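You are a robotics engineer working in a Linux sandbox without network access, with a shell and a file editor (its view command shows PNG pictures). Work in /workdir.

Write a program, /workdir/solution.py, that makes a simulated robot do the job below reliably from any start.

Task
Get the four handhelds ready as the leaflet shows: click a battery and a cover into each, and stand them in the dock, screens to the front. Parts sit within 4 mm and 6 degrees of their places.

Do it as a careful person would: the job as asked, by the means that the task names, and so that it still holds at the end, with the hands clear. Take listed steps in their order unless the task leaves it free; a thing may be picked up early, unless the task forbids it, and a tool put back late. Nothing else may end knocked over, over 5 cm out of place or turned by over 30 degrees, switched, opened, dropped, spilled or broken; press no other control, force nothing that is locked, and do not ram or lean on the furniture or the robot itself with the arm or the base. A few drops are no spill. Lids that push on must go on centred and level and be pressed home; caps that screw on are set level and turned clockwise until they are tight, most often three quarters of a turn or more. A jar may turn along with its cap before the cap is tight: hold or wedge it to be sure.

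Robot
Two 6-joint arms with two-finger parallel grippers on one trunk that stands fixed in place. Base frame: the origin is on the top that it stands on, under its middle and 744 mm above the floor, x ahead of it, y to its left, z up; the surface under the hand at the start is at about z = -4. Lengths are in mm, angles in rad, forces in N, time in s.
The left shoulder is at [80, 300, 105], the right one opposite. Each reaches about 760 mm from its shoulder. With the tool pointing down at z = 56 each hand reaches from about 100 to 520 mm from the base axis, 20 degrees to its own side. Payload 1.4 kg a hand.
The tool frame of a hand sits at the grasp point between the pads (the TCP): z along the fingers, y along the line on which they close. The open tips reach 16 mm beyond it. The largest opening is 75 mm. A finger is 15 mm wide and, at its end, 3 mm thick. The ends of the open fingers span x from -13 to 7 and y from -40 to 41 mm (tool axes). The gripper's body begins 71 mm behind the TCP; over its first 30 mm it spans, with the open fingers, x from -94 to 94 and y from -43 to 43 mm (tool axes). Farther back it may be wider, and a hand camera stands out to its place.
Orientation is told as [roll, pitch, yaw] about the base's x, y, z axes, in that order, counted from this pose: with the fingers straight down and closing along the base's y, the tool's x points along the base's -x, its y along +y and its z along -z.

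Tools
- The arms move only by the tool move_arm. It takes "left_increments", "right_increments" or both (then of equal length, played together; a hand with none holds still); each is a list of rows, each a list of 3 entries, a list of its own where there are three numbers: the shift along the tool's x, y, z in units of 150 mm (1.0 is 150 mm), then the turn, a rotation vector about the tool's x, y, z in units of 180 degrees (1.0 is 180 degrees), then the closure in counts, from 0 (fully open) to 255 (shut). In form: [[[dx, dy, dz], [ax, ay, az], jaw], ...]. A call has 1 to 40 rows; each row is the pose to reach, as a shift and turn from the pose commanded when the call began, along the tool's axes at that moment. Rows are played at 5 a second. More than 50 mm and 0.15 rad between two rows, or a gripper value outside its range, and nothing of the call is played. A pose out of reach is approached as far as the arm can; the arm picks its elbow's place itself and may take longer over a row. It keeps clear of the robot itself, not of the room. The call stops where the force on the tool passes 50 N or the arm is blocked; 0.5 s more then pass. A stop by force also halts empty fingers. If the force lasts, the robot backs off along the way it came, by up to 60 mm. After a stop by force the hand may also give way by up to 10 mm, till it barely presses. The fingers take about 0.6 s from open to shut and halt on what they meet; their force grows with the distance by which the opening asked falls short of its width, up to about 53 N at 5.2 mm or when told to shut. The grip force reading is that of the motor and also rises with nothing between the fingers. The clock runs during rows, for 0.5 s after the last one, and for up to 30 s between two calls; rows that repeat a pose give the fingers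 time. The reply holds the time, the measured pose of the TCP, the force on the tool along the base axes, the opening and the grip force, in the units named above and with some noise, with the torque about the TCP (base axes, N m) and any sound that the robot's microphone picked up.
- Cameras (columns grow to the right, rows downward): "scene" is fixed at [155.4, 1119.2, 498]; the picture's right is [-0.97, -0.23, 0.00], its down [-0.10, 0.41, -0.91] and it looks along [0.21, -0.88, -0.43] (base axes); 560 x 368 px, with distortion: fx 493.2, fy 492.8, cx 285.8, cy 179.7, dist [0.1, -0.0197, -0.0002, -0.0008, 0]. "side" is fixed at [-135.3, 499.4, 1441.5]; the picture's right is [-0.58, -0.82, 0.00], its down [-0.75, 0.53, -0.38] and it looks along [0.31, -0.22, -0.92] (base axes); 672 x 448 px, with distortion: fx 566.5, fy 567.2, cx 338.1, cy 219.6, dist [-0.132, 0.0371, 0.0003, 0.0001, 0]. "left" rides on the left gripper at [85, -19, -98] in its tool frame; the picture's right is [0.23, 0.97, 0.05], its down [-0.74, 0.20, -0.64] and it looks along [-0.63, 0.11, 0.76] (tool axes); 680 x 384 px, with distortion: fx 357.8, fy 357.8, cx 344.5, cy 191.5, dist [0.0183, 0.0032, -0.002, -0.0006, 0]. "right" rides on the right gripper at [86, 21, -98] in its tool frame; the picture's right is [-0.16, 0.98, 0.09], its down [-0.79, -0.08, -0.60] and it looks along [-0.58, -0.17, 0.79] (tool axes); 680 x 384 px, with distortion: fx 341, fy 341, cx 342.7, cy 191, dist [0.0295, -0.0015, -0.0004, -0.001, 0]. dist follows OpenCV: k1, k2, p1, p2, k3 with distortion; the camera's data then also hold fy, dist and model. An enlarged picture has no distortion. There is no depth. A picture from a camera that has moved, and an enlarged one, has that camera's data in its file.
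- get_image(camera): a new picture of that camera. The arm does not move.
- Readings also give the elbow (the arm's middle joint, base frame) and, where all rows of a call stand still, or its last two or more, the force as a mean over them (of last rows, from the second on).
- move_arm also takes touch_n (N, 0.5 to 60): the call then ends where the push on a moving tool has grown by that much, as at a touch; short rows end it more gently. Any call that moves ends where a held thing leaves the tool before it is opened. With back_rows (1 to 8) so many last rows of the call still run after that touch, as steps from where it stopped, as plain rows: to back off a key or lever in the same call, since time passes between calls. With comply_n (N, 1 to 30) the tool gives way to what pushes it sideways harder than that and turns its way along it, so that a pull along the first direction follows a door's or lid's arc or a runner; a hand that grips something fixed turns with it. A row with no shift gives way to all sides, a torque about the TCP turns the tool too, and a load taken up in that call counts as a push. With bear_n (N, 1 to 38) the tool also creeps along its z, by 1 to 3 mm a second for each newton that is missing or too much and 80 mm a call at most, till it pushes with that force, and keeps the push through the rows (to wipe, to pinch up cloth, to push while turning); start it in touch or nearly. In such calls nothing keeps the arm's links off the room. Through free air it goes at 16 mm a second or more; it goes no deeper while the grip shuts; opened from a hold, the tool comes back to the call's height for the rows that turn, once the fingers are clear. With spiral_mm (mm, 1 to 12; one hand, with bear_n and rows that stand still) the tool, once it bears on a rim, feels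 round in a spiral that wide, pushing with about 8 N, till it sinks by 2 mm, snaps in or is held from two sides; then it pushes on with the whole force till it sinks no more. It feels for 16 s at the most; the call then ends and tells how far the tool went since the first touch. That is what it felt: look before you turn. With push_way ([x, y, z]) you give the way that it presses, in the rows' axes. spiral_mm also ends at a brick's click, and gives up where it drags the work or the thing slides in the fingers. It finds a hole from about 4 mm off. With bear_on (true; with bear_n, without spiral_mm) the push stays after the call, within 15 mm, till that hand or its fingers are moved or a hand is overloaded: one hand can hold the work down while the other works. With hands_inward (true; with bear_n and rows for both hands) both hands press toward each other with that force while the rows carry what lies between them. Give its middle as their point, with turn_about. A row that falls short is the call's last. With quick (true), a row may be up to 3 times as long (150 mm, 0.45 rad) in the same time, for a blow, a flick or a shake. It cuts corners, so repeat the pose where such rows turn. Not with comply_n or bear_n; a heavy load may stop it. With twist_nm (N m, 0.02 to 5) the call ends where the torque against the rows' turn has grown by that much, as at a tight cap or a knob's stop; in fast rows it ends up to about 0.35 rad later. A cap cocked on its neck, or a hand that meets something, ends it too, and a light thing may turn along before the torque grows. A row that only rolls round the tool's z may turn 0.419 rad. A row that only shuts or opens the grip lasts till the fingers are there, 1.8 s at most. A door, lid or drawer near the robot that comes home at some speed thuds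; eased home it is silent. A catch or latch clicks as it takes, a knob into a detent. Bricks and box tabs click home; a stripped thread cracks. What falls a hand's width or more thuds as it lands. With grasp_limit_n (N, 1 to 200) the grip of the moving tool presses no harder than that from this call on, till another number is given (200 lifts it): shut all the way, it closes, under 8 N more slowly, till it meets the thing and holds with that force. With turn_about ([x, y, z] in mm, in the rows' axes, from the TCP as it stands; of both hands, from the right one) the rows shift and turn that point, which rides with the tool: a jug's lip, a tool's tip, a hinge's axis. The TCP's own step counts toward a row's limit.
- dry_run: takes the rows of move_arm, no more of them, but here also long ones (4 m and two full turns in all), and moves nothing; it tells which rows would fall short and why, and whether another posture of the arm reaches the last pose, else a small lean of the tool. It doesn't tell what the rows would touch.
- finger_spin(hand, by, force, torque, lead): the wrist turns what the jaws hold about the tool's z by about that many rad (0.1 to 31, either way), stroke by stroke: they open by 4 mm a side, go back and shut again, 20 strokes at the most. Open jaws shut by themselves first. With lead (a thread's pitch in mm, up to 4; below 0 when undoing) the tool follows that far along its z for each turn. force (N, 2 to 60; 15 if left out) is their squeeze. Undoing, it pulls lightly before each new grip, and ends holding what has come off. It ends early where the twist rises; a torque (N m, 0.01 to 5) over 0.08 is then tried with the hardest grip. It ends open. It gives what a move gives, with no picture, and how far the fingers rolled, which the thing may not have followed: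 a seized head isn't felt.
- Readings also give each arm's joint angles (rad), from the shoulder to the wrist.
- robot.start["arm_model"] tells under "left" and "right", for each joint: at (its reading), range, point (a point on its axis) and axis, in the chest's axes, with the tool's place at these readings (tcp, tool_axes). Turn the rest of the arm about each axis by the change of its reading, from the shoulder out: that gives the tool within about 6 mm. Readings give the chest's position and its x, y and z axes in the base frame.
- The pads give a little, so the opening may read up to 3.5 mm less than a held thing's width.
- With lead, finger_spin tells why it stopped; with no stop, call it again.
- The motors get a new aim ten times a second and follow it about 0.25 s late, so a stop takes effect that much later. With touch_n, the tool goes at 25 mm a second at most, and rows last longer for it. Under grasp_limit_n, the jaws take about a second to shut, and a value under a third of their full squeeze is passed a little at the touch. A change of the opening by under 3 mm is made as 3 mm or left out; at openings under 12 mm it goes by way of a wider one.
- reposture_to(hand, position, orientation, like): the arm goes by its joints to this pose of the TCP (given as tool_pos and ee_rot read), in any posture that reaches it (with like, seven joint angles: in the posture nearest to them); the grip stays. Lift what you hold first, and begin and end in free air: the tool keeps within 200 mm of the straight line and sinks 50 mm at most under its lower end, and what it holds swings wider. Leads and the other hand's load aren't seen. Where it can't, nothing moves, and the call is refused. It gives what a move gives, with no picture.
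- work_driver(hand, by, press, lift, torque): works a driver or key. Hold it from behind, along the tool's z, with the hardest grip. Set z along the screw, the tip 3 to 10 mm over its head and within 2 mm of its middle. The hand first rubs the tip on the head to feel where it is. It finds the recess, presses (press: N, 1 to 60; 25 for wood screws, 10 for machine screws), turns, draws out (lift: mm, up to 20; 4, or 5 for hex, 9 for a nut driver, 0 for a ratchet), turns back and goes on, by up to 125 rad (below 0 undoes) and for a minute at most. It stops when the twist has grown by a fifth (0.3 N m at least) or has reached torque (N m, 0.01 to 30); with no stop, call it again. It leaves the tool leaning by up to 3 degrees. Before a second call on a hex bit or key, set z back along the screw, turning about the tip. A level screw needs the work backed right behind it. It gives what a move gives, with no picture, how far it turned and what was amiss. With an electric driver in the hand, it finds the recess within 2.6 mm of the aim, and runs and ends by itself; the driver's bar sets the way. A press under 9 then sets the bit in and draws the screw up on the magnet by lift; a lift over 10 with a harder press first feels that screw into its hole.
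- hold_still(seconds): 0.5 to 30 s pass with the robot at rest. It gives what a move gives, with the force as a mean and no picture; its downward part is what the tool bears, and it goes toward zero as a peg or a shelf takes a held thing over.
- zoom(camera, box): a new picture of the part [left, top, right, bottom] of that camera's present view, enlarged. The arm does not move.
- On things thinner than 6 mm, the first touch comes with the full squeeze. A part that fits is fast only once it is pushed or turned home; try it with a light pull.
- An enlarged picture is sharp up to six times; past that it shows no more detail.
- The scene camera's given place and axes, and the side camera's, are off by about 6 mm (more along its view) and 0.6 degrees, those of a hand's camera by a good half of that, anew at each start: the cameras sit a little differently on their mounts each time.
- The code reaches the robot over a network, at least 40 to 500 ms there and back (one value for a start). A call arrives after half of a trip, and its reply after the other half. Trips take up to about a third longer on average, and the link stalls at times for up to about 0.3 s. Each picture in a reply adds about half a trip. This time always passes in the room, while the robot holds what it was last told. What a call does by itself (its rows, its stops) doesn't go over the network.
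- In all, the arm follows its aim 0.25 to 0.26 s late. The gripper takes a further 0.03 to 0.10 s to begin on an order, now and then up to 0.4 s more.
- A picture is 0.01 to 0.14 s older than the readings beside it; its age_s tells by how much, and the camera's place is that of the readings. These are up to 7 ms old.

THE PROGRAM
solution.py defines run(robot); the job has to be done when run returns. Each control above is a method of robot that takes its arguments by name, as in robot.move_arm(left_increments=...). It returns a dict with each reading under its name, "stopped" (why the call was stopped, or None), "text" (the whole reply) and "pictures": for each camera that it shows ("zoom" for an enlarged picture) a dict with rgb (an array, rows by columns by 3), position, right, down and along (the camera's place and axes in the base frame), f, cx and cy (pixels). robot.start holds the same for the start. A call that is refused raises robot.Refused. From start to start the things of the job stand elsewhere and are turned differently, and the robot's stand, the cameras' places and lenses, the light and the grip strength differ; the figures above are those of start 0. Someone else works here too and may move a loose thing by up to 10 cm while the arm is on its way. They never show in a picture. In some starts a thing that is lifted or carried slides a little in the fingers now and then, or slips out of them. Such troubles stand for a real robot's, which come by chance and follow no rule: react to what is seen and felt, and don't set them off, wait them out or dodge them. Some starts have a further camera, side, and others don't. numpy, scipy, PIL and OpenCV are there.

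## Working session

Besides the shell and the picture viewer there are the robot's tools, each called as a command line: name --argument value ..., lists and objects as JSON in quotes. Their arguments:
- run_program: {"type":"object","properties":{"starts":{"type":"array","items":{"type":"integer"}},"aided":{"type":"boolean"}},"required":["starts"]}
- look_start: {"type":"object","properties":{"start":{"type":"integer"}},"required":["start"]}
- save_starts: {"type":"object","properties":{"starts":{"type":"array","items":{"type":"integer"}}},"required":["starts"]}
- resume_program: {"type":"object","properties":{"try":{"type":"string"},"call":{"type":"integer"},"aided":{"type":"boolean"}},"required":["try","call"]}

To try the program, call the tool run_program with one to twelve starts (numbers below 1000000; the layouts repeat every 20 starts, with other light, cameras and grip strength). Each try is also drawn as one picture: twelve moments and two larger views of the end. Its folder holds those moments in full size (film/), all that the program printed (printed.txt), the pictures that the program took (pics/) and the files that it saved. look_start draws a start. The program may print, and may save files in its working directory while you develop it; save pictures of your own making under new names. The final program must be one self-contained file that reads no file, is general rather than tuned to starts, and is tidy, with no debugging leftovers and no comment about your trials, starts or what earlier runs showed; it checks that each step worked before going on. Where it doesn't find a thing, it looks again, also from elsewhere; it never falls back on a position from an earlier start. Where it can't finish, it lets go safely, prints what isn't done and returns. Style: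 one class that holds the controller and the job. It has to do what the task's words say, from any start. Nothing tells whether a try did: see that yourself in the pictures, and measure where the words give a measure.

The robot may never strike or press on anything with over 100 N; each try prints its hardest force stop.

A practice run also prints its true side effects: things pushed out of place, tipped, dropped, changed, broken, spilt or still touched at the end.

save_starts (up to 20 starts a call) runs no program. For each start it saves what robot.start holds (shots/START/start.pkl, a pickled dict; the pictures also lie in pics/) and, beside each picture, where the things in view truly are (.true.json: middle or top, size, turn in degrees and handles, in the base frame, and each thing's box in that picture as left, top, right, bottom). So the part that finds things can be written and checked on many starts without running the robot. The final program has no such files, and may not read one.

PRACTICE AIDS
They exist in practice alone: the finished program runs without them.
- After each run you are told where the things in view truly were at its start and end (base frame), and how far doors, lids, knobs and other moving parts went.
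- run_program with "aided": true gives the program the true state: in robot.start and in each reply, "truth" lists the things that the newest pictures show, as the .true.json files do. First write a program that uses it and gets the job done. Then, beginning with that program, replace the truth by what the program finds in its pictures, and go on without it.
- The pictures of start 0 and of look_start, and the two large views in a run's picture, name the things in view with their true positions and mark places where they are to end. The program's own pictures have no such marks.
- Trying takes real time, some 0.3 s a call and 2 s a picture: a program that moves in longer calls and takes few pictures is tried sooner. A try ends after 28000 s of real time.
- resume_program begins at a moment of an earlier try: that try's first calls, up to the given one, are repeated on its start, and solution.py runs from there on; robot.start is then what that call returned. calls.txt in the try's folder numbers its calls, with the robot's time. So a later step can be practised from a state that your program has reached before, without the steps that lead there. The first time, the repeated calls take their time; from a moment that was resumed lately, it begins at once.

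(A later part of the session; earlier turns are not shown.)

View /workdir/dev/m1.png

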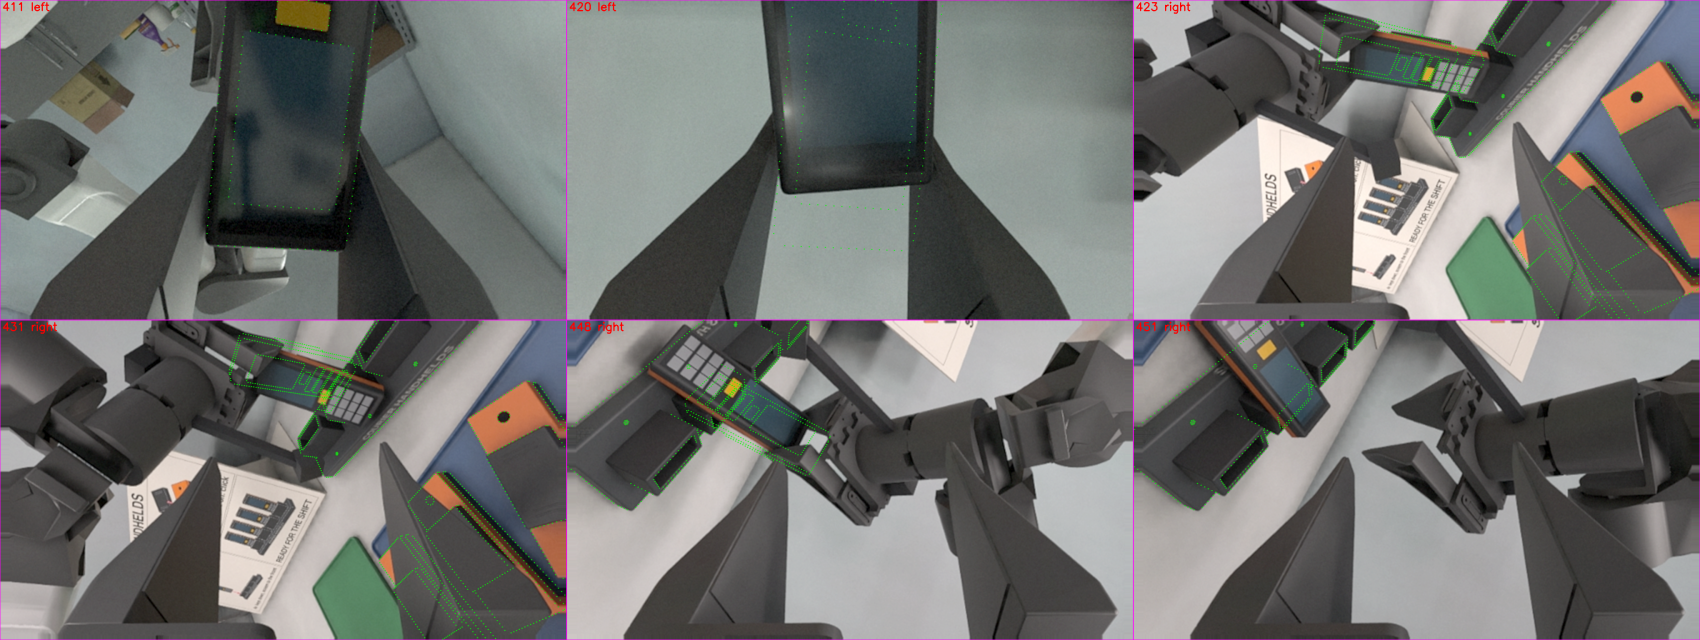

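```bash
cd /workdir && wc -l src/* && cat src/j4_handle.py
```

```text
  106 src/a_geom.py
   73 src/b_arm.py
  125 src/c_shape.py
  212 src/d_models.py
  158 src/e_view.py
  150 src/j1_belief.py
  222 src/j2_look.py
  172 src/j3_move.py
  482 src/j4_handle.py
    4 src/z_run.py
 1704 total

    # ------------------------------------------------------------ taking and leaving things

    def lose(self, thing, why):
        """Count a thing as lost, and break off the step."""
        self.miss(thing)
        raise RuntimeError(f"a {thing.kind.name} {why}")

    def confirm(self, hand, *things):
        """Measure things again, and break off the step if one has gone or moved. Gives those that lie unseen."""
        before = [self.where(thing) for thing in things]
        view = self.look(hand)
        if view.missed or any(thing not in view.found for thing in things):
            self.scan(view)
        for thing, pose in zip(things, before):
            if thing not in self.things or gap(pose, self.where(thing))[0] > 12:
                raise RuntimeError(f"a {thing.kind.name} is no longer at its place")
        return [thing for thing in things if thing not in view.found and not thing.holder]

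    def hover(self, hand, things, place, *onward):
        """Go to the place from which the tool is to work on some things, and see them, if need be from beside it."""
        self.park(self.other(hand))
        for aside in (0, 55, -55):
            self.travel(hand, shift(z=abs(aside) / 3) @ place @ shift(y=aside), *onward)
            unseen = self.confirm(hand, *things)
            if not unseen:
                return self.travel(hand, place, *onward) if aside else None
        return self.lose(unseen[0], "can't be seen at its place")

    def on(self, pose, frame):
        """Where a frame of a model is on a thing at a pose."""
        return pose @ scaled(frame, self.scale)

    def at(self, pose, grasp):
        """Where the tool is in a grasp of a thing at a pose."""
        return self.on(pose, grasp.frame) @ grasp.hold

    def efforts(self, poses, grasps, but=(), room=3.0):
        """The efforts to come down on poses of a thing, by pose, hand and grasp."""
        table = np.empty((len(poses), 2, len(grasps)))
        for h, hand in enumerate(self.hands):
            around = self.surroundings(hand, but, alone=True)
            for (p, pose), (g, grasp) in itertools.product(enumerate(poses), enumerate(grasps)):
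                tool = self.at(pose, grasp)
                table[p, h, g] = np.inf if slack(hand.arm, self.joints(hand, HOVER @ tool)) < 2 else (
                    grasp.price + self.effort(hand, tool, grasp.width * self.scale + 2 * room, around))
        return table

    def wide_enough(self, hand, tool, width, thing):
        """An opening that leaves the fingers as much room towards a thing as towards its neighbours."""
        around, q = self.surroundings(hand, [thing], alone=True), self.joints(hand, tool)
        rooms = (2.5,) if self.misgiving(hand, tool) > 5 else (2.5, 3.5, 5)
        return width + 2 * max(rooms, key=lambda room: min(
            room, self.clearance(self.balls(hand, q, width + 2 * room), around)[0] + 1) + room / 100)

    def grip(self, hand, thing, grasp):
        width = grasp.width * self.scale
        self.set_opening(hand, 0, grasp_limit_n=200 if thing.kind in HANDHELDS else 35)
        if not width - 4.5 < hand.opening < width + 2.5:
            self.set_opening(hand, width + 8)
            raise RuntimeError(f"the fingers missed a {thing.kind.name}")
        hand.width, hand.grasp = width, SimpleNamespace(frame=ORIGIN, price=0.0, width=grasp.width)
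        held = squared(inverse(self.tool(hand)) @ self.where(thing))
        across = np.abs(held[1, :3])
        self.put(thing, self.tool(hand) @ held, hand, spread(1.5 - 1.3 * across, 0.4 + 1.1 * across))

    def release(self, hand, thing):
        opening = self.wide_enough(hand, self.tool(hand), hand.width, thing)
        self.put(thing, self.where(thing), None, spread(2, 2))
        thing.fresh = True
        self.set_opening(hand, opening)

    def pick(self, hand, thing, grasp):
        self.ask_opening(hand, self.wide_enough(hand, self.at(thing.value, grasp), grasp.width * self.scale, thing))
        self.hover(hand, [thing], HOVER @ self.at(thing.value, grasp), self.at(thing.value, grasp))
        self.reach(hand, shift(z=23 if thing.kind in HANDHELDS else 15) @ self.at(thing.value, grasp), 1.2)
        self.confirm(hand, thing)
        self.reach(hand, self.at(thing.value, grasp), 1.2)
        if lean(thing.value) < 2 and thing.value[2, 3] < self.floor.value[0] + thing.kind.half[2] + 3:
            self.vacated.append((thing.kind, self.on(thing.value, shift(z=-thing.kind.half[2]))))
        self.grip(hand, thing, grasp)
        self.line(hand, HOVER @ self.tool(hand))

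    def free_spots(self, kind):
        """Poses in which a thing can be laid down: plain places near where both hands reach well, and places
        that things of its kind were taken from."""
        boxes = self.solids(thing for thing in self.things + self.lost if not thing.holder) + FIXTURES
        places = [lying(x, y, self.floor.value[0] - 3.5, yaw)
                  for x, y, yaw in itertools.product(range(70, 380, 12), range(-210, 211, 30), range(0, 180, 30))]
        prices = [max(self.rough(place, kind.half), 12) + gap(shift(140), place)[0] / 10 for place in places]
        chosen = []
        for most, group in ((20, [places[k] for k in np.argsort(prices)[:400] if prices[k] < 50]),
                            (25, [place for other, place in self.vacated if other is kind])):
            for place in group:
                body = apply(place, (LATTICE + (0, 0, 1)) * kind.half)
                if len(chosen) < most and all(np.greater(gap(place, other), (25, 1)).any() for other in chosen) and all(
                        distances(body, frame, half).min() > 10 for frame, half in boxes):
                    chosen.append(place)
        heights = kind.half[2], max(frame[2, 3] + half[2] for frame, half in kind.solids)
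        return [self.on(place, lying(0, 0, height, yaw) @ face)
                for place in chosen for yaw in (0, 180) for face, height in zip(FACES, heights)]

    def lay_down(self, thing, spot):
        hand = thing.holder
        self.hover(hand, [thing], HOVER @ spot @ inverse(thing.value), spot @ inverse(thing.value))
        self.reach(hand, shift(z=8) @ spot @ inverse(thing.value), 2.0)
        self.line(hand, shift(z=-1) @ spot @ inverse(thing.value), 4)
        self.release(hand, thing)
        self.line(hand, HOVER @ self.tool(hand))
        self.confirm(hand, thing)

    def meeting(self, thing, grasp):
        """A pose of a held thing at which the other hand can take it with a grasp, or None."""
        hands = thing.holder, self.other(thing.holder)
        arounds = [self.surroundings(hand, [thing], alone=True) for hand in hands]
        back = inverse(scaled(grasp.frame, self.scale))

        def framed(place):
            return shift(*place[:3]) @ turn(x=90 * hands[0].side) @ turn(*place[3:5]) @ turn(z=place[5])

        def cost(place):
            frame = framed(place)
            tools = frame @ back @ inverse(thing.value), frame @ grasp.hold
            joints = [(h, self.joints(hands[h], shift(*frame[:3, 2] * away) @ tools[h]))
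                      for h, away in ((0, 0), (1, 0), (0, -50), (1, 50))]
            spare = min(slack(hands[h].arm, q) for h, q in joints)
            if spare < 6:
                return 1000 - spare
            balls = [self.balls(hands[h], q, 75, self.load(hands[h])) for h, q in joints]
            room = np.min([self.clearance(some, arounds[h]) for some, (h, _) in zip(balls, joints)], axis=0)
            room = min(*(room - (20, 15, 0)), 5 * (apart(balls[0][-len(balls[1]):], balls[1]) - 7))
            if room < 0:
                return 500 - room
            return 200 / spare + 60 / (room + 10) + place[2] / 25 + sum(map(self.misgiving, hands, tools))

        value, place = self.descend(cost, (290, 0, 190, 0, 0, 0), (120, 160, 90, 45, 45, 180))
        return framed(place) @ back if value < 400 else None

    def hand_over(self, thing, pose, grasp):
        """Pass a thing to the other hand, which takes it from the opposite side."""
        giver = thing.holder
        taker = self.other(giver)
        away = shift(*(self.on(pose, grasp.frame)[:3, 2] * 50))
        self.park(taker)
        self.travel(giver, pose @ inverse(thing.value))
        self.look(giver)
        self.ask_opening(taker, 75)
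        self.travel(taker, away @ self.at(self.where(thing), grasp), self.at(self.where(thing), grasp))
        for share in (0.55, 0):
            self.look(taker)
            self.reach(taker, scaled(away, share) @ self.at(self.where(thing), grasp), 1.2)
        self.grip(taker, thing, grasp)
        taker.retreat, giver.retreat = None, inverse(away) @ self.tool(giver)
        self.set_opening(giver, 75)
        self.line(giver, giver.retreat)
        self.look(giver)
        self.look(taker)
        self.park(giver)

    def deliver(self, things, goals):
        """Do the next move towards one of the things at each goal: a pick, a last move, a pass to the other
        hand, which turns the grasp over, or a rest on the table, after which either hand can grasp anew.
        A thing that has fallen on its side is first let go aslant on the table, so that it comes to lie flat."""
        things = sorted(things, key=lambda thing: (not thing.holder, sideways(thing.value)))
        kind, holder = things[0].kind, things[0].holder
        grasps, spots = kind.grasps, self.free_spots(kind)
        if sideways(things[0].value):
            goals, grasps, lift = [], kind.side_grasps, shift(z=kind.half @ (0.7, 0, -0.3))
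            spots = [lift @ spot @ turn(y=slant) for spot in sorted(spots, key=lean) for slant in (45, -45)]
        new = np.zeros(len(grasps))
        if holder:
            holder.grasp.hold, grasps, new = inverse(things[0].value), grasps + [holder.grasp], np.append(new, np.inf)
        picking = self.efforts([self.where(thing) for thing in things], grasps) + new
        laying = self.efforts(spots, grasps) + 0.03 * np.arange(len(spots))[:, None, None]
        if holder:
            picking[0] = np.inf
            picking[0, int(holder.side < 0), -1] = -1000
        if not goals:
            spot, h, g = least(laying + picking[0])
            return self.lay_down(things[0], spots[spot]) if holder else self.pick(self.hands[h], things[0], grasps[g])
        ending = np.array([self.efforts(goal.poses, grasps, goal.hosts) for goal in goals])
        onward, sides = ending.min(1), [(grasp.frame @ grasp.hold)[2, 2] for grasp in grasps]
        for _ in range(4):
            passing = (onward + new)[:, ::-1, None] + np.where(np.outer(sides, sides) < 0, 40, np.inf)
            resting = laying + (laying + onward[:, None] + new).min((2, 3), keepdims=True) + 20
            onward = np.min([onward, passing.min(3), resting.min(1, initial=np.inf)], axis=0)
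        total = picking[:, None] + onward
        pairs = zip(*linear_sum_assignment(np.minimum(total.min((2, 3)), 500)))
        t, k = min(pairs, key=lambda pair: total[pair].min())
        if holder and total[t, k].min() > 0:
            return self.deliver(things, [])
        h, g = least(total[t, k])
        if not holder:
            return self.pick(self.hands[h], things[t], grasps[g])
        if ending[k, :, h, g].min() < total[t, k, h, g] + 1001:
            return goals[k].finish(things[t], ending[k, :, h, g].argmin())
        for other in np.argsort(passing[k, h, g])[:6]:
            pose = self.meeting(things[t], grasps[other]) if passing[k, h, g, other] < resting[k, :, h, g].min(initial=500) else None
            if pose is not None:
                return self.hand_over(things[t], pose, grasps[other])
        return self.lay_down(things[t], spots[least(resting[k, :, h, g])[0]])

    # ------------------------------------------------------------ batteries and covers

    def seats(self, host, stage):
        """The poses that a part may have in a handheld."""
        return [self.on(host.value, stage.seat) @ turn(z=yaw) for yaw in stage.yaws]

    def nearest_seat(self, part, host, stage):
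        return min(self.seats(host, stage), key=lambda seat: gap(seat, self.where(part))[1])

    def misfit(self, part, host, stage):
        """How far a part is from its seat: sideways and upward in mm, and in degrees."""
        miss = between(self.nearest_seat(part, host, stage), self.where(part))
        return np.array([math.hypot(*miss[:2]), miss[2], math.degrees(np.linalg.norm(miss[3:]))])

    def fit_next(self, stage):
        """Do the next move towards a part of this stage in every handheld."""
        for host in self.of_kind(stage.after):
            if not host.firm:
                host.kind = stage.before
                if not any(inside(part.value[:3, 3], self.solids([host], 5)) for part in self.of_kind(stage.part)):
                    self.things.append(self.new_thing(stage.part, self.seats(host, stage)[0]))
        parts, hosts = self.of_kind(stage.part), self.of_kind(stage.before)
        if not any(part.holder for part in parts):
            if not hosts:
                return self.stages.remove(stage)
            for part, host in itertools.product(parts, hosts):
                if (self.misfit(part, host, stage) < ON_SEAT).all():
                    return self.press(part, host, stage)
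        return self.deliver(parts, [
            SimpleNamespace(poses=self.seats(host, stage), hosts=[host],
                            finish=lambda part, yaw, host=host: self.insert(part, host, stage, yaw)) for host in hosts])

    def insert(self, part, host, stage, yaw):
        """Line a held part up with its seat and leave it lying on it."""
        hand = part.holder

        def above(height):
            return self.seats(host, stage)[yaw] @ shift(z=height) @ inverse(part.value)

        self.hover(hand, [part, host], above(36), above(0))
        for attempt in range(8):
            self.reach(hand, above(12), 0.8)
            self.confirm(hand, part, host)
            if (self.misfit(part, host, stage) < (1.1 + attempt / 5, 16, 2)).all():
                self.line(hand, above(4.5), 3)
                self.confirm(hand, part, host)
                if (self.misfit(part, host, stage) < (1.4, 10, 3)).all():  # a part that is let go askew may jump off
                    break
        else:
            raise RuntimeError(f"a {part.kind.name} didn't get onto its seat")
        self.release(hand, part)
        self.loosen(host, JOSTLE)
        self.line(hand, shift(z=30) @ self.tool(hand))
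        self.confirm(hand, part, host)

    def press(self, part, host, stage):
        """Press with the fingertips on the middle of a part that lies on its seat, until it clicks."""
        ways = PRESSES[part.kind.name]
        _, h, way = least(self.efforts([part.value], ways, [part, host], -8))
        hand = self.hands[h]
        self.ask_opening(hand, 65)
        self.hover(hand, [part], *(shift(z=height) @ self.at(part.value, ways[way]) for height in (22, 0, -30)))
        self.ask_opening(hand, 14)
        self.reach(hand, shift(z=3) @ self.at(part.value, ways[way]), 1.5, 6)
        down, depth, clicked = np.r_[-self.tool(hand)[2, :3], 0, 0, 0], 0, False
        while not clicked and depth < 60 and np.linalg.norm(hand.force) < 43:
            step = 4 if hand.force[2] < 26 else 2
            stopped, depth = self.command(hand, np.linspace(0 * down, step * down, 3)[1:]), depth + step
            clicked = any(sound in self.reply["text"] for sound in ("snap", "click"))
            if stopped:
                break
        self.command(hand, np.linspace(0 * down, -(depth + 5) * down, 5)[1:])
        self.ask_opening(hand, 65)
        self.line(hand, shift(z=25) @ self.tool(hand), 7)
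        self.loosen(host, JOSTLE)
        self.put(part, self.nearest_seat(part, host, stage) if clicked else part.value, None, spread(2, 2))
        part.fresh = True
        self.hover(hand, [part, host], self.tool(hand), hand.aim)
        if (self.misfit(part, host, stage) > (3, 2.8 if clicked else 1.8, 4)).any():
            raise RuntimeError(f"a {part.kind.name} didn't click in")
        self.forget(part)
        host.kind, host.firm = stage.after, True
        self.failures, self.moves = [], 0

    # ------------------------------------------------------------ the dock

    def pockets(self):
        """The poses of handhelds that stand in the dock."""
        return [self.on(dock.value, mouth @ STANDING) for dock in self.of_kind(DOCK) for mouth in MOUTHS]

    def off_pocket(self, thing, k):
        """How far a handheld's foot is from the bottom of a pocket: across, upward and to the rear."""
        foot = (0, -CLOSED.half[1] * self.scale, 0)
        return np.abs(apply(inverse(self.pockets()[k]) @ self.where(thing), foot) - foot)

    def docked(self, thing):
        return not thing.holder and any((self.off_pocket(thing, k) < (5, 4, 6)).all() and gap(thing.value, pocket)[1] < 8
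                                        for k, pocket in enumerate(self.pockets()))

    def dock_next(self):
        """Do the next move towards all handhelds standing in the dock."""
        handhelds = self.of_kind(CLOSED)
        self.deliver([thing for thing in handhelds if not self.docked(thing)], [
            SimpleNamespace(poses=[pocket], hosts=[], finish=lambda thing, _, k=k: self.stand(thing, k))
            for k, pocket in enumerate(self.pockets())
            if all(thing.holder or gap(pocket, thing.value)[0] > 50 for thing in handhelds + self.lost)])

    def viewpoint(self, hand, points, way, distance, avoid=()):
        """A free pose from which a hand's camera sees some points, about from a direction and a distance,
        and clear of the balls to avoid; or None."""
        around, middle = self.surroundings(hand, alone=not avoid), np.mean(points, axis=0)
        around.arm = np.concatenate([around.arm, *avoid])
        screens = self.solids(thing for thing in self.of_kind(CLOSED) if self.docked(thing))

        def posed(place):
            tool = turn(*place[:2]) @ turn(z=place[2]) @ DOWN
            tool[:3, 3] = middle - apply(tool @ hand.camera.value, np.r_[place[3:5], 1] * place[5])
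            return tool

        def cost(place):
            tool = posed(place)
            q, eye = self.joints(hand, tool), (tool @ hand.camera.value)[:3, 3]
            spare = slack(hand.arm, q)
            if spare < 5:
                return 1000 - spare
            rays = np.linspace(eye, points, 12)[:-1].reshape(-1, 3)
            things, arms, fence = self.clearance(self.balls(hand, q, 75), around)
            room = min(things - 25, arms - 30, fence, apart(np.c_[rays, np.zeros(len(rays))], around.arm) - 3)
            if room < 0:
                return 500 - room
            fingers = [(tool @ shift(-18, y, -28), np.array([23, 8, 45])) for y in (44, -44)]
            aside = 1 - (eye - middle) @ way / np.linalg.norm(eye - middle)
            return (abs(place[5] - distance) / 20 + 60 * aside ** 2 + 30 / spare + max(0, 60 - arms) / 6
                    + 5 * hidden(eye, points, screens + fingers, 2).sum() + self.misgiving(hand, tool) / 4)

        value, place = self.descend(cost, (0, 0, 0, 0, -0.1, 310), (65, 65, 180, 0.45, 0.15, 130))
        return posed(place) if value < 400 else None

    def stand(self, thing, k):
        """Lower a handheld into a pocket of the dock while the other hand's camera watches."""
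        hand, (dock,) = thing.holder, self.of_kind(DOCK)
        watcher = self.other(hand)

        def above(height, nod=0):
            return self.pockets()[k] @ shift(0, height - 43, -0.5) @ turn(x=nod) @ shift(y=43) @ inverse(thing.value)

        def within(*limits):
            self.loosen(thing, spread(1.0, 0.3))
            self.look(watcher)
            return (self.off_pocket(thing, k) < limits).all()

        self.park(watcher)
        self.travel(hand, above(60), above(0))
        self.look(hand)
        mouth = self.on(dock.value, MOUTHS[k])
        post = self.viewpoint(watcher, apply(mouth, [(x, -15, z) for x in (-30, 30) for z in (0, 50)]),
                              mouth[:3, :3] @ (0, -0.8, 0.6), 180,
                              [self.balls(hand, self.joints(hand, above(0) @ shift(z=z)), 75) for z in (0, -55)])
        if post is not None:
            self.ask_opening(watcher, 75)
            self.travel(watcher, post)
            if self.confirm(watcher, dock):
                raise RuntimeError("the dock can't be seen")
        else:
            watcher = hand
        for attempt in range(8):
            self.reach(hand, above(38), 1.0, 6)
            if within(1.3 + attempt / 5, 48, 1.3 + attempt / 5):
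                self.line(hand, above(14), 5)
                if within(4, 22, 4):
                    break
        else:
            raise RuntimeError("a handheld didn't get into its pocket")
        self.line(hand, above(-4, 2), 5)
        if not within(4, 9, 4):
            raise RuntimeError("a handheld didn't get to the bottom of its pocket")
        self.release(hand, thing)
        hand.retreat = self.tool(hand) @ shift(z=-55)
        self.line(hand, hand.retreat)
        if self.confirm(watcher, thing):
            self.lose(thing, "can't be seen in its pocket")
        if not self.docked(thing):
            raise RuntimeError("a handheld doesn't stand right")
        self.failures, self.moves = [], 0

    # ------------------------------------------------------------ the job

    def missing(self):
        """The names of the things that the job needs and whose places aren't known."""
        empty, loaded, closed, batteries, covers, docks = (
            len(self.of_kind(kind)) for kind in (*HANDHELDS, BATTERY, COVER, DOCK))
        lacks = {"the dock": docks < 1, "a handheld": empty + loaded + closed < 4, "a battery": batteries < empty,
                 "a cover": covers < empty + loaded}
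        return [name for name in lacks if lacks[name]]

    def search(self):
        """Look for what is missing: around the place where it was last seen, and then all over the table."""
        spots = [] if self.last_seen is None else [
            self.last_seen[:2] + radius * self.random.normal(size=2) for radius in (0, 0, 50, 80)]
        spots += [np.add(spot, self.random.uniform(-50, 50, 2)) for spot in TOUR * 2]
        for x, y in spots:
            for hand in sorted(self.hands, key=lambda hand: -hand.side * y)[:1 + (abs(y) < 200)]:
                with contextlib.suppress(RuntimeError):
                    view = self.glance(hand, shift(x, y, self.floor.value[0]), self.random.uniform(230, 350))
                    if view.hunches and self.missing():
                        self.glance(hand, self.in_room(view, max(view.hunches, key=merit).pose), 170)
                if not self.missing():
                    return
        raise LookupError(f"{' and '.join(self.missing())} can't be found")

    def glance(self, hand, place, distance):
        """Search the view of a place, taken from above it and somewhat towards its z."""
        way = EYE[2] + 0.7 * place[:3, 2] + 0.3 * self.random.normal(size=3)
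        post = self.viewpoint(hand, [place[:3, 3]], way / np.linalg.norm(way), distance)
        if post is None:
            raise RuntimeError("there is no free view")
        self.park(self.other(hand))
        self.ask_opening(hand, 75)
        self.travel(hand, post)
        view = self.look(hand)
        self.scan(view, True)
        return view

    def back_off(self):
        """Bring the hands back into free air after a step was broken off."""
        for hand in self.hands:
            if hand.retreat is not None and gap(self.tool(hand), hand.retreat)[0] > 10:
                self.line(hand, hand.retreat, 8)

    def undone(self):
        """What is still to be done, in words."""
        counts = {f"lack their {stage.part.name}": len(self.of_kind(stage.after, CLOSED)) for stage in self.stages}
        counts["aren't in the dock"] = sum(map(self.docked, self.of_kind(CLOSED)))
        return [f"{4 - count} of the handhelds {lack}" for lack, count in counts.items() if count < 4]

    def work(self):
        """Go on with the job from whatever state it is in."""
        self.back_off()
        if not self.calibrated:
            self.survey()
        while self.stages or self.undone():
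            self.moves += 1
            if self.moves % 12 == 0:
                raise RuntimeError("the last moves have led nowhere")
            if not self.missing():
                self.lost = []
            if self.missing() and not any(map(self.load, self.hands)):
                self.search()
            elif self.stages:
                self.fit_next(self.stages[0])
            else:
                self.dock_next()
                if not self.undone():
                    self.glance(self.hands[0], self.pockets()[1] @ FACE_UP, 300)  # a last look at the full dock

    def leave(self):
        """Lay down what the hands hold and bring them to rest."""
        self.back_off()
        for load in filter(None, map(self.load, self.hands)):
            self.deliver([load], [])
        for hand in self.random.permutation(self.hands):
            self.park(hand)

    def persist(self, action, tries):
        """Take an action up again after each setback, unless too many come in a row."""
        self.failures = []
        for _ in range(60):
            try:
                action()
                break
            except (RuntimeError, LookupError, self.robot.Refused) as why:
                print(f"Setback: {why}.")
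                self.failures.append({hand.name: hand.aim for hand in self.hands})
                if len(self.failures) >= tries or isinstance(why, LookupError):
                    break

    def run(self):
        self.persist(self.work, 20)
        self.persist(self.leave, 5)
        print(f"Not done: {'; '.join(self.undone())}." if self.undone() else "All four handhelds stand in the dock.")
```

```bash
cd /workdir && cat src/j1_belief.py
```

```text
# ---------------------------------------------------------------- the controller and the job

PLAY = math.radians(0.12)  # by how much a joint strays from its steady error
MODEL_NOISE = np.diag(spread((0.15, 0.15, 0.3), 0.15) ** 2)
JOSTLE = spread((3, 3, 0), (0, 0, 2))  # by how much a handheld may slide when it is worked on
HOVER = shift(z=48)
TOUCH = 11  # N: more than the joints' friction shows in free air
CHART_MIDDLE, CHART_HALF, CHART_CELL = (230, 0), (181, 301), 3
FOOTPRINT = np.array(list(itertools.product(np.linspace(-1, 1, 11), np.linspace(-1, 1, 17), [0])))

# Postures of the left arm (the right one mirrors them): the wrist's bearing, radius and height, pitch, tilt, roll.
REST = (20, 190, 300, 0, 0, 0)
SURVEY = [(-25, 220, 306, 0, 0, 0), (-68, 230, 306, 0, 0, 0), (-55, 300, 306, 0, 0, 55), (-35, 400, 290, -8, 0, 35), (-30, 300, 356, -30, 0, 0),
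          (-35, 340, 290, 0, 20, -60), (0, 250, 270, 0, 0, 80), (25, 180, 296, 0, 0, 0), (-10, 170, 296, 0, 0, 0)]
TOUR = [(250, 100), (140, 0), (280, -120), (280, -260), (420, -50), (420, 180), (280, 300), (260, 430)]  # for searches


class Job:
    def __init__(self, robot):
        self.robot = robot
        self.unknowns, self.cov, self.things = [], np.zeros((0, 0)), []
        self.size = self.unknown(np.array([0.97]), [0.04])
        self.floor = self.unknown(np.zeros(1), [10.0])
        self.hands = [self.make_hand("left", 1), self.make_hand("right", -1)]
        self.random = np.random.default_rng(0)
        self.fences = [np.array([[1.0, 0.0, -600.0]])] * 2
        self.stages, self.last_seen, self.calibrated = list(STAGES), None, False
        self.roughness, self.vacated, self.lost = 60, [], []
        self.failures, self.moves = [], 0  # since the job last got ahead
        self.note(robot.start)

    def make_hand(self, name, side):
        start = self.robot.start
        arm = make_arm(start["arm_model"][name], np.array(start["chest position"]))
        hand = SimpleNamespace(name=name, side=side, arm=arm, jaw=0, q=SQUARE, aim=ORIGIN, retreat=None)
        hand.base = self.unknown(arm.foot, spread((10, 4, 3), (0.4, 1, 0.6)))
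        hand.bias = self.unknown(np.zeros(6), np.radians([0.1, 0.7, 0.7, 3, 3, 3]))
        hand.play = self.unknown(np.zeros(6), [PLAY] * 6)
        hand.flange = self.unknown(ORIGIN, spread((1, 0.5, 2), 0.15))
        mount = inverse(self.reading(start, hand)) @ camera_pose(start["pictures"][name])
        hand.camera = self.unknown(mount, spread((2.5, 2.5, 4), 0.25), holder=hand)
        return hand

    # ------------------------------------------------------------ what is known

    def unknown(self, value, doubt, **fields):
        """Add a pose or a vector to the filter."""
        slot = slice(len(self.cov), len(self.cov) + len(doubt))
        self.cov = linalg.block_diag(self.cov, np.diag(np.square(doubt)))
        self.unknowns.append(SimpleNamespace(slot=slot, value=value, **fields))
        return self.unknowns[-1]

    def loosen(self, unknown, doubt, keep=1.0):
        """Add doubt to an unknown, of whose ties to the others the share `keep` stays."""
        self.cov[unknown.slot] *= keep
        self.cov[:, unknown.slot] *= keep
        self.cov[unknown.slot, unknown.slot] += np.diag(np.square(doubt))

    def observe(self, rows, miss, noise, gate=np.inf):
        """Take in a measurement, unless it is less likely than the gate allows."""
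        link = self.cov @ rows.T
        weight = np.linalg.inv(rows @ link + noise)
        if miss @ weight @ miss > gate:
            return False
        step = link @ weight @ miss
        self.cov -= link @ weight @ link.T
        self.cov = (self.cov + self.cov.T) / 2
        for unknown in self.unknowns:
            change = step[unknown.slot]
            unknown.value = unknown.value @ nudge(change) if unknown.value.ndim == 2 else unknown.value + change
        return True

    @staticmethod
    def reading(reply, hand):
        pose = shift(*reply[hand.name + "_tool_pos"])
        pose[:3, :3] = Rotation.from_euler("xyz", reply[hand.name + "_ee_rot"]).as_matrix()
        return pose @ DOWN

    def note(self, reply):
        """Take in the readings of a reply."""
        self.reply = reply
        for hand in self.hands:
            q = joints_of(hand.arm, inverse(hand.arm.foot) @ self.reading(reply, hand))
            keep = math.exp(-3 * np.linalg.norm(q - hand.q))
            hand.play.value = hand.play.value * keep
            hand.q, hand.opening, hand.force = q, reply[hand.name + "_opening"], np.array(reply[hand.name + "_force"])
            strain = max(0.0, np.linalg.norm(hand.force) - 6) / 12
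            self.loosen(hand.play, [PLAY * (math.sqrt(1 - keep ** 2) + strain)] * 6, keep)

    @property
    def scale(self):
        return self.size.value[0]

    def other(self, hand):
        return self.hands[hand is self.hands[0]]

    def load(self, hand):
        return next((thing for thing in self.things if thing.holder is hand), None)

    def of_kind(self, *kinds):
        return [thing for thing in self.things if thing.kind in kinds]

    @staticmethod
    def tool(hand):
        """Where the tool truly is."""
        return hand.base.value @ chain(hand.arm, hand.q + hand.bias.value + hand.play.value)[0] @ hand.flange.value

    @staticmethod
    def joints(hand, pose):
        """What the joints read when the tool truly is at a pose."""
        q = joints_of(hand.arm, inverse(hand.base.value) @ pose @ inverse(hand.flange.value))
        return q - hand.bias.value - hand.play.value

    def where(self, body):
        return self.tool(body.holder) @ body.value if body.holder else body.value

    def motion(self, body):
        """How a thing or a camera moves in the room with each of the unknowns."""
        rows, hand = np.zeros((6, len(self.cov))), body.holder
        rows[:, body.slot] = adjoint(self.where(body))
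        if hand:
            _, points, axes = chain(hand.arm, hand.q + hand.bias.value)
            base = rows[:, hand.base.slot] = adjoint(hand.base.value)
            rows[:, hand.bias.slot] = rows[:, hand.play.slot] = base @ np.c_[np.cross(points, axes), axes].T
            rows[:, hand.flange.slot] = adjoint(self.tool(hand))
        return rows

    def new_thing(self, kind, pose):
        return self.unknown(pose, spread(100, 30), kind=kind, holder=None, fresh=True, firm=False, sightings=0, leads=0)

    def put(self, thing, pose, holder, doubt):
        """Believe afresh that a thing is at a pose, held by a hand or by none."""
        thing.holder, thing.value = holder, inverse(self.tool(holder)) @ pose if holder else pose
        self.loosen(thing, doubt, 0.0)

    def settle(self, thing):
        """Use that a thing lies level, and at the height of the trays' floors, where that agrees with its look."""
        pose, rows = thing.value, np.zeros((3, len(self.cov)))
        rows[:, thing.slot] = np.kron(np.eye(2), pose[:3, :3])[2:5]
        if self.observe(rows[1:], np.cross(pose[:3, 2], EYE[2])[:2] * pose[2, 2], np.eye(2) * 0.002 ** 2, 14):
            height = -4 if thing.kind is DOCK else thing.kind.half[2]
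            rows[0, self.floor.slot], rows[0, self.size.slot] = -1, -height
            self.observe(rows[:1], self.floor.value + height * self.scale - thing.value[2, 3], 0.3 ** 2, 12)

    def solids(self, things, grow=0.0):
        """The boxes that things fill, in the room."""
        return [(self.where(thing) @ scaled(frame, self.scale), half * self.scale + grow)
                for thing in things for frame, half in thing.kind.solids]
```

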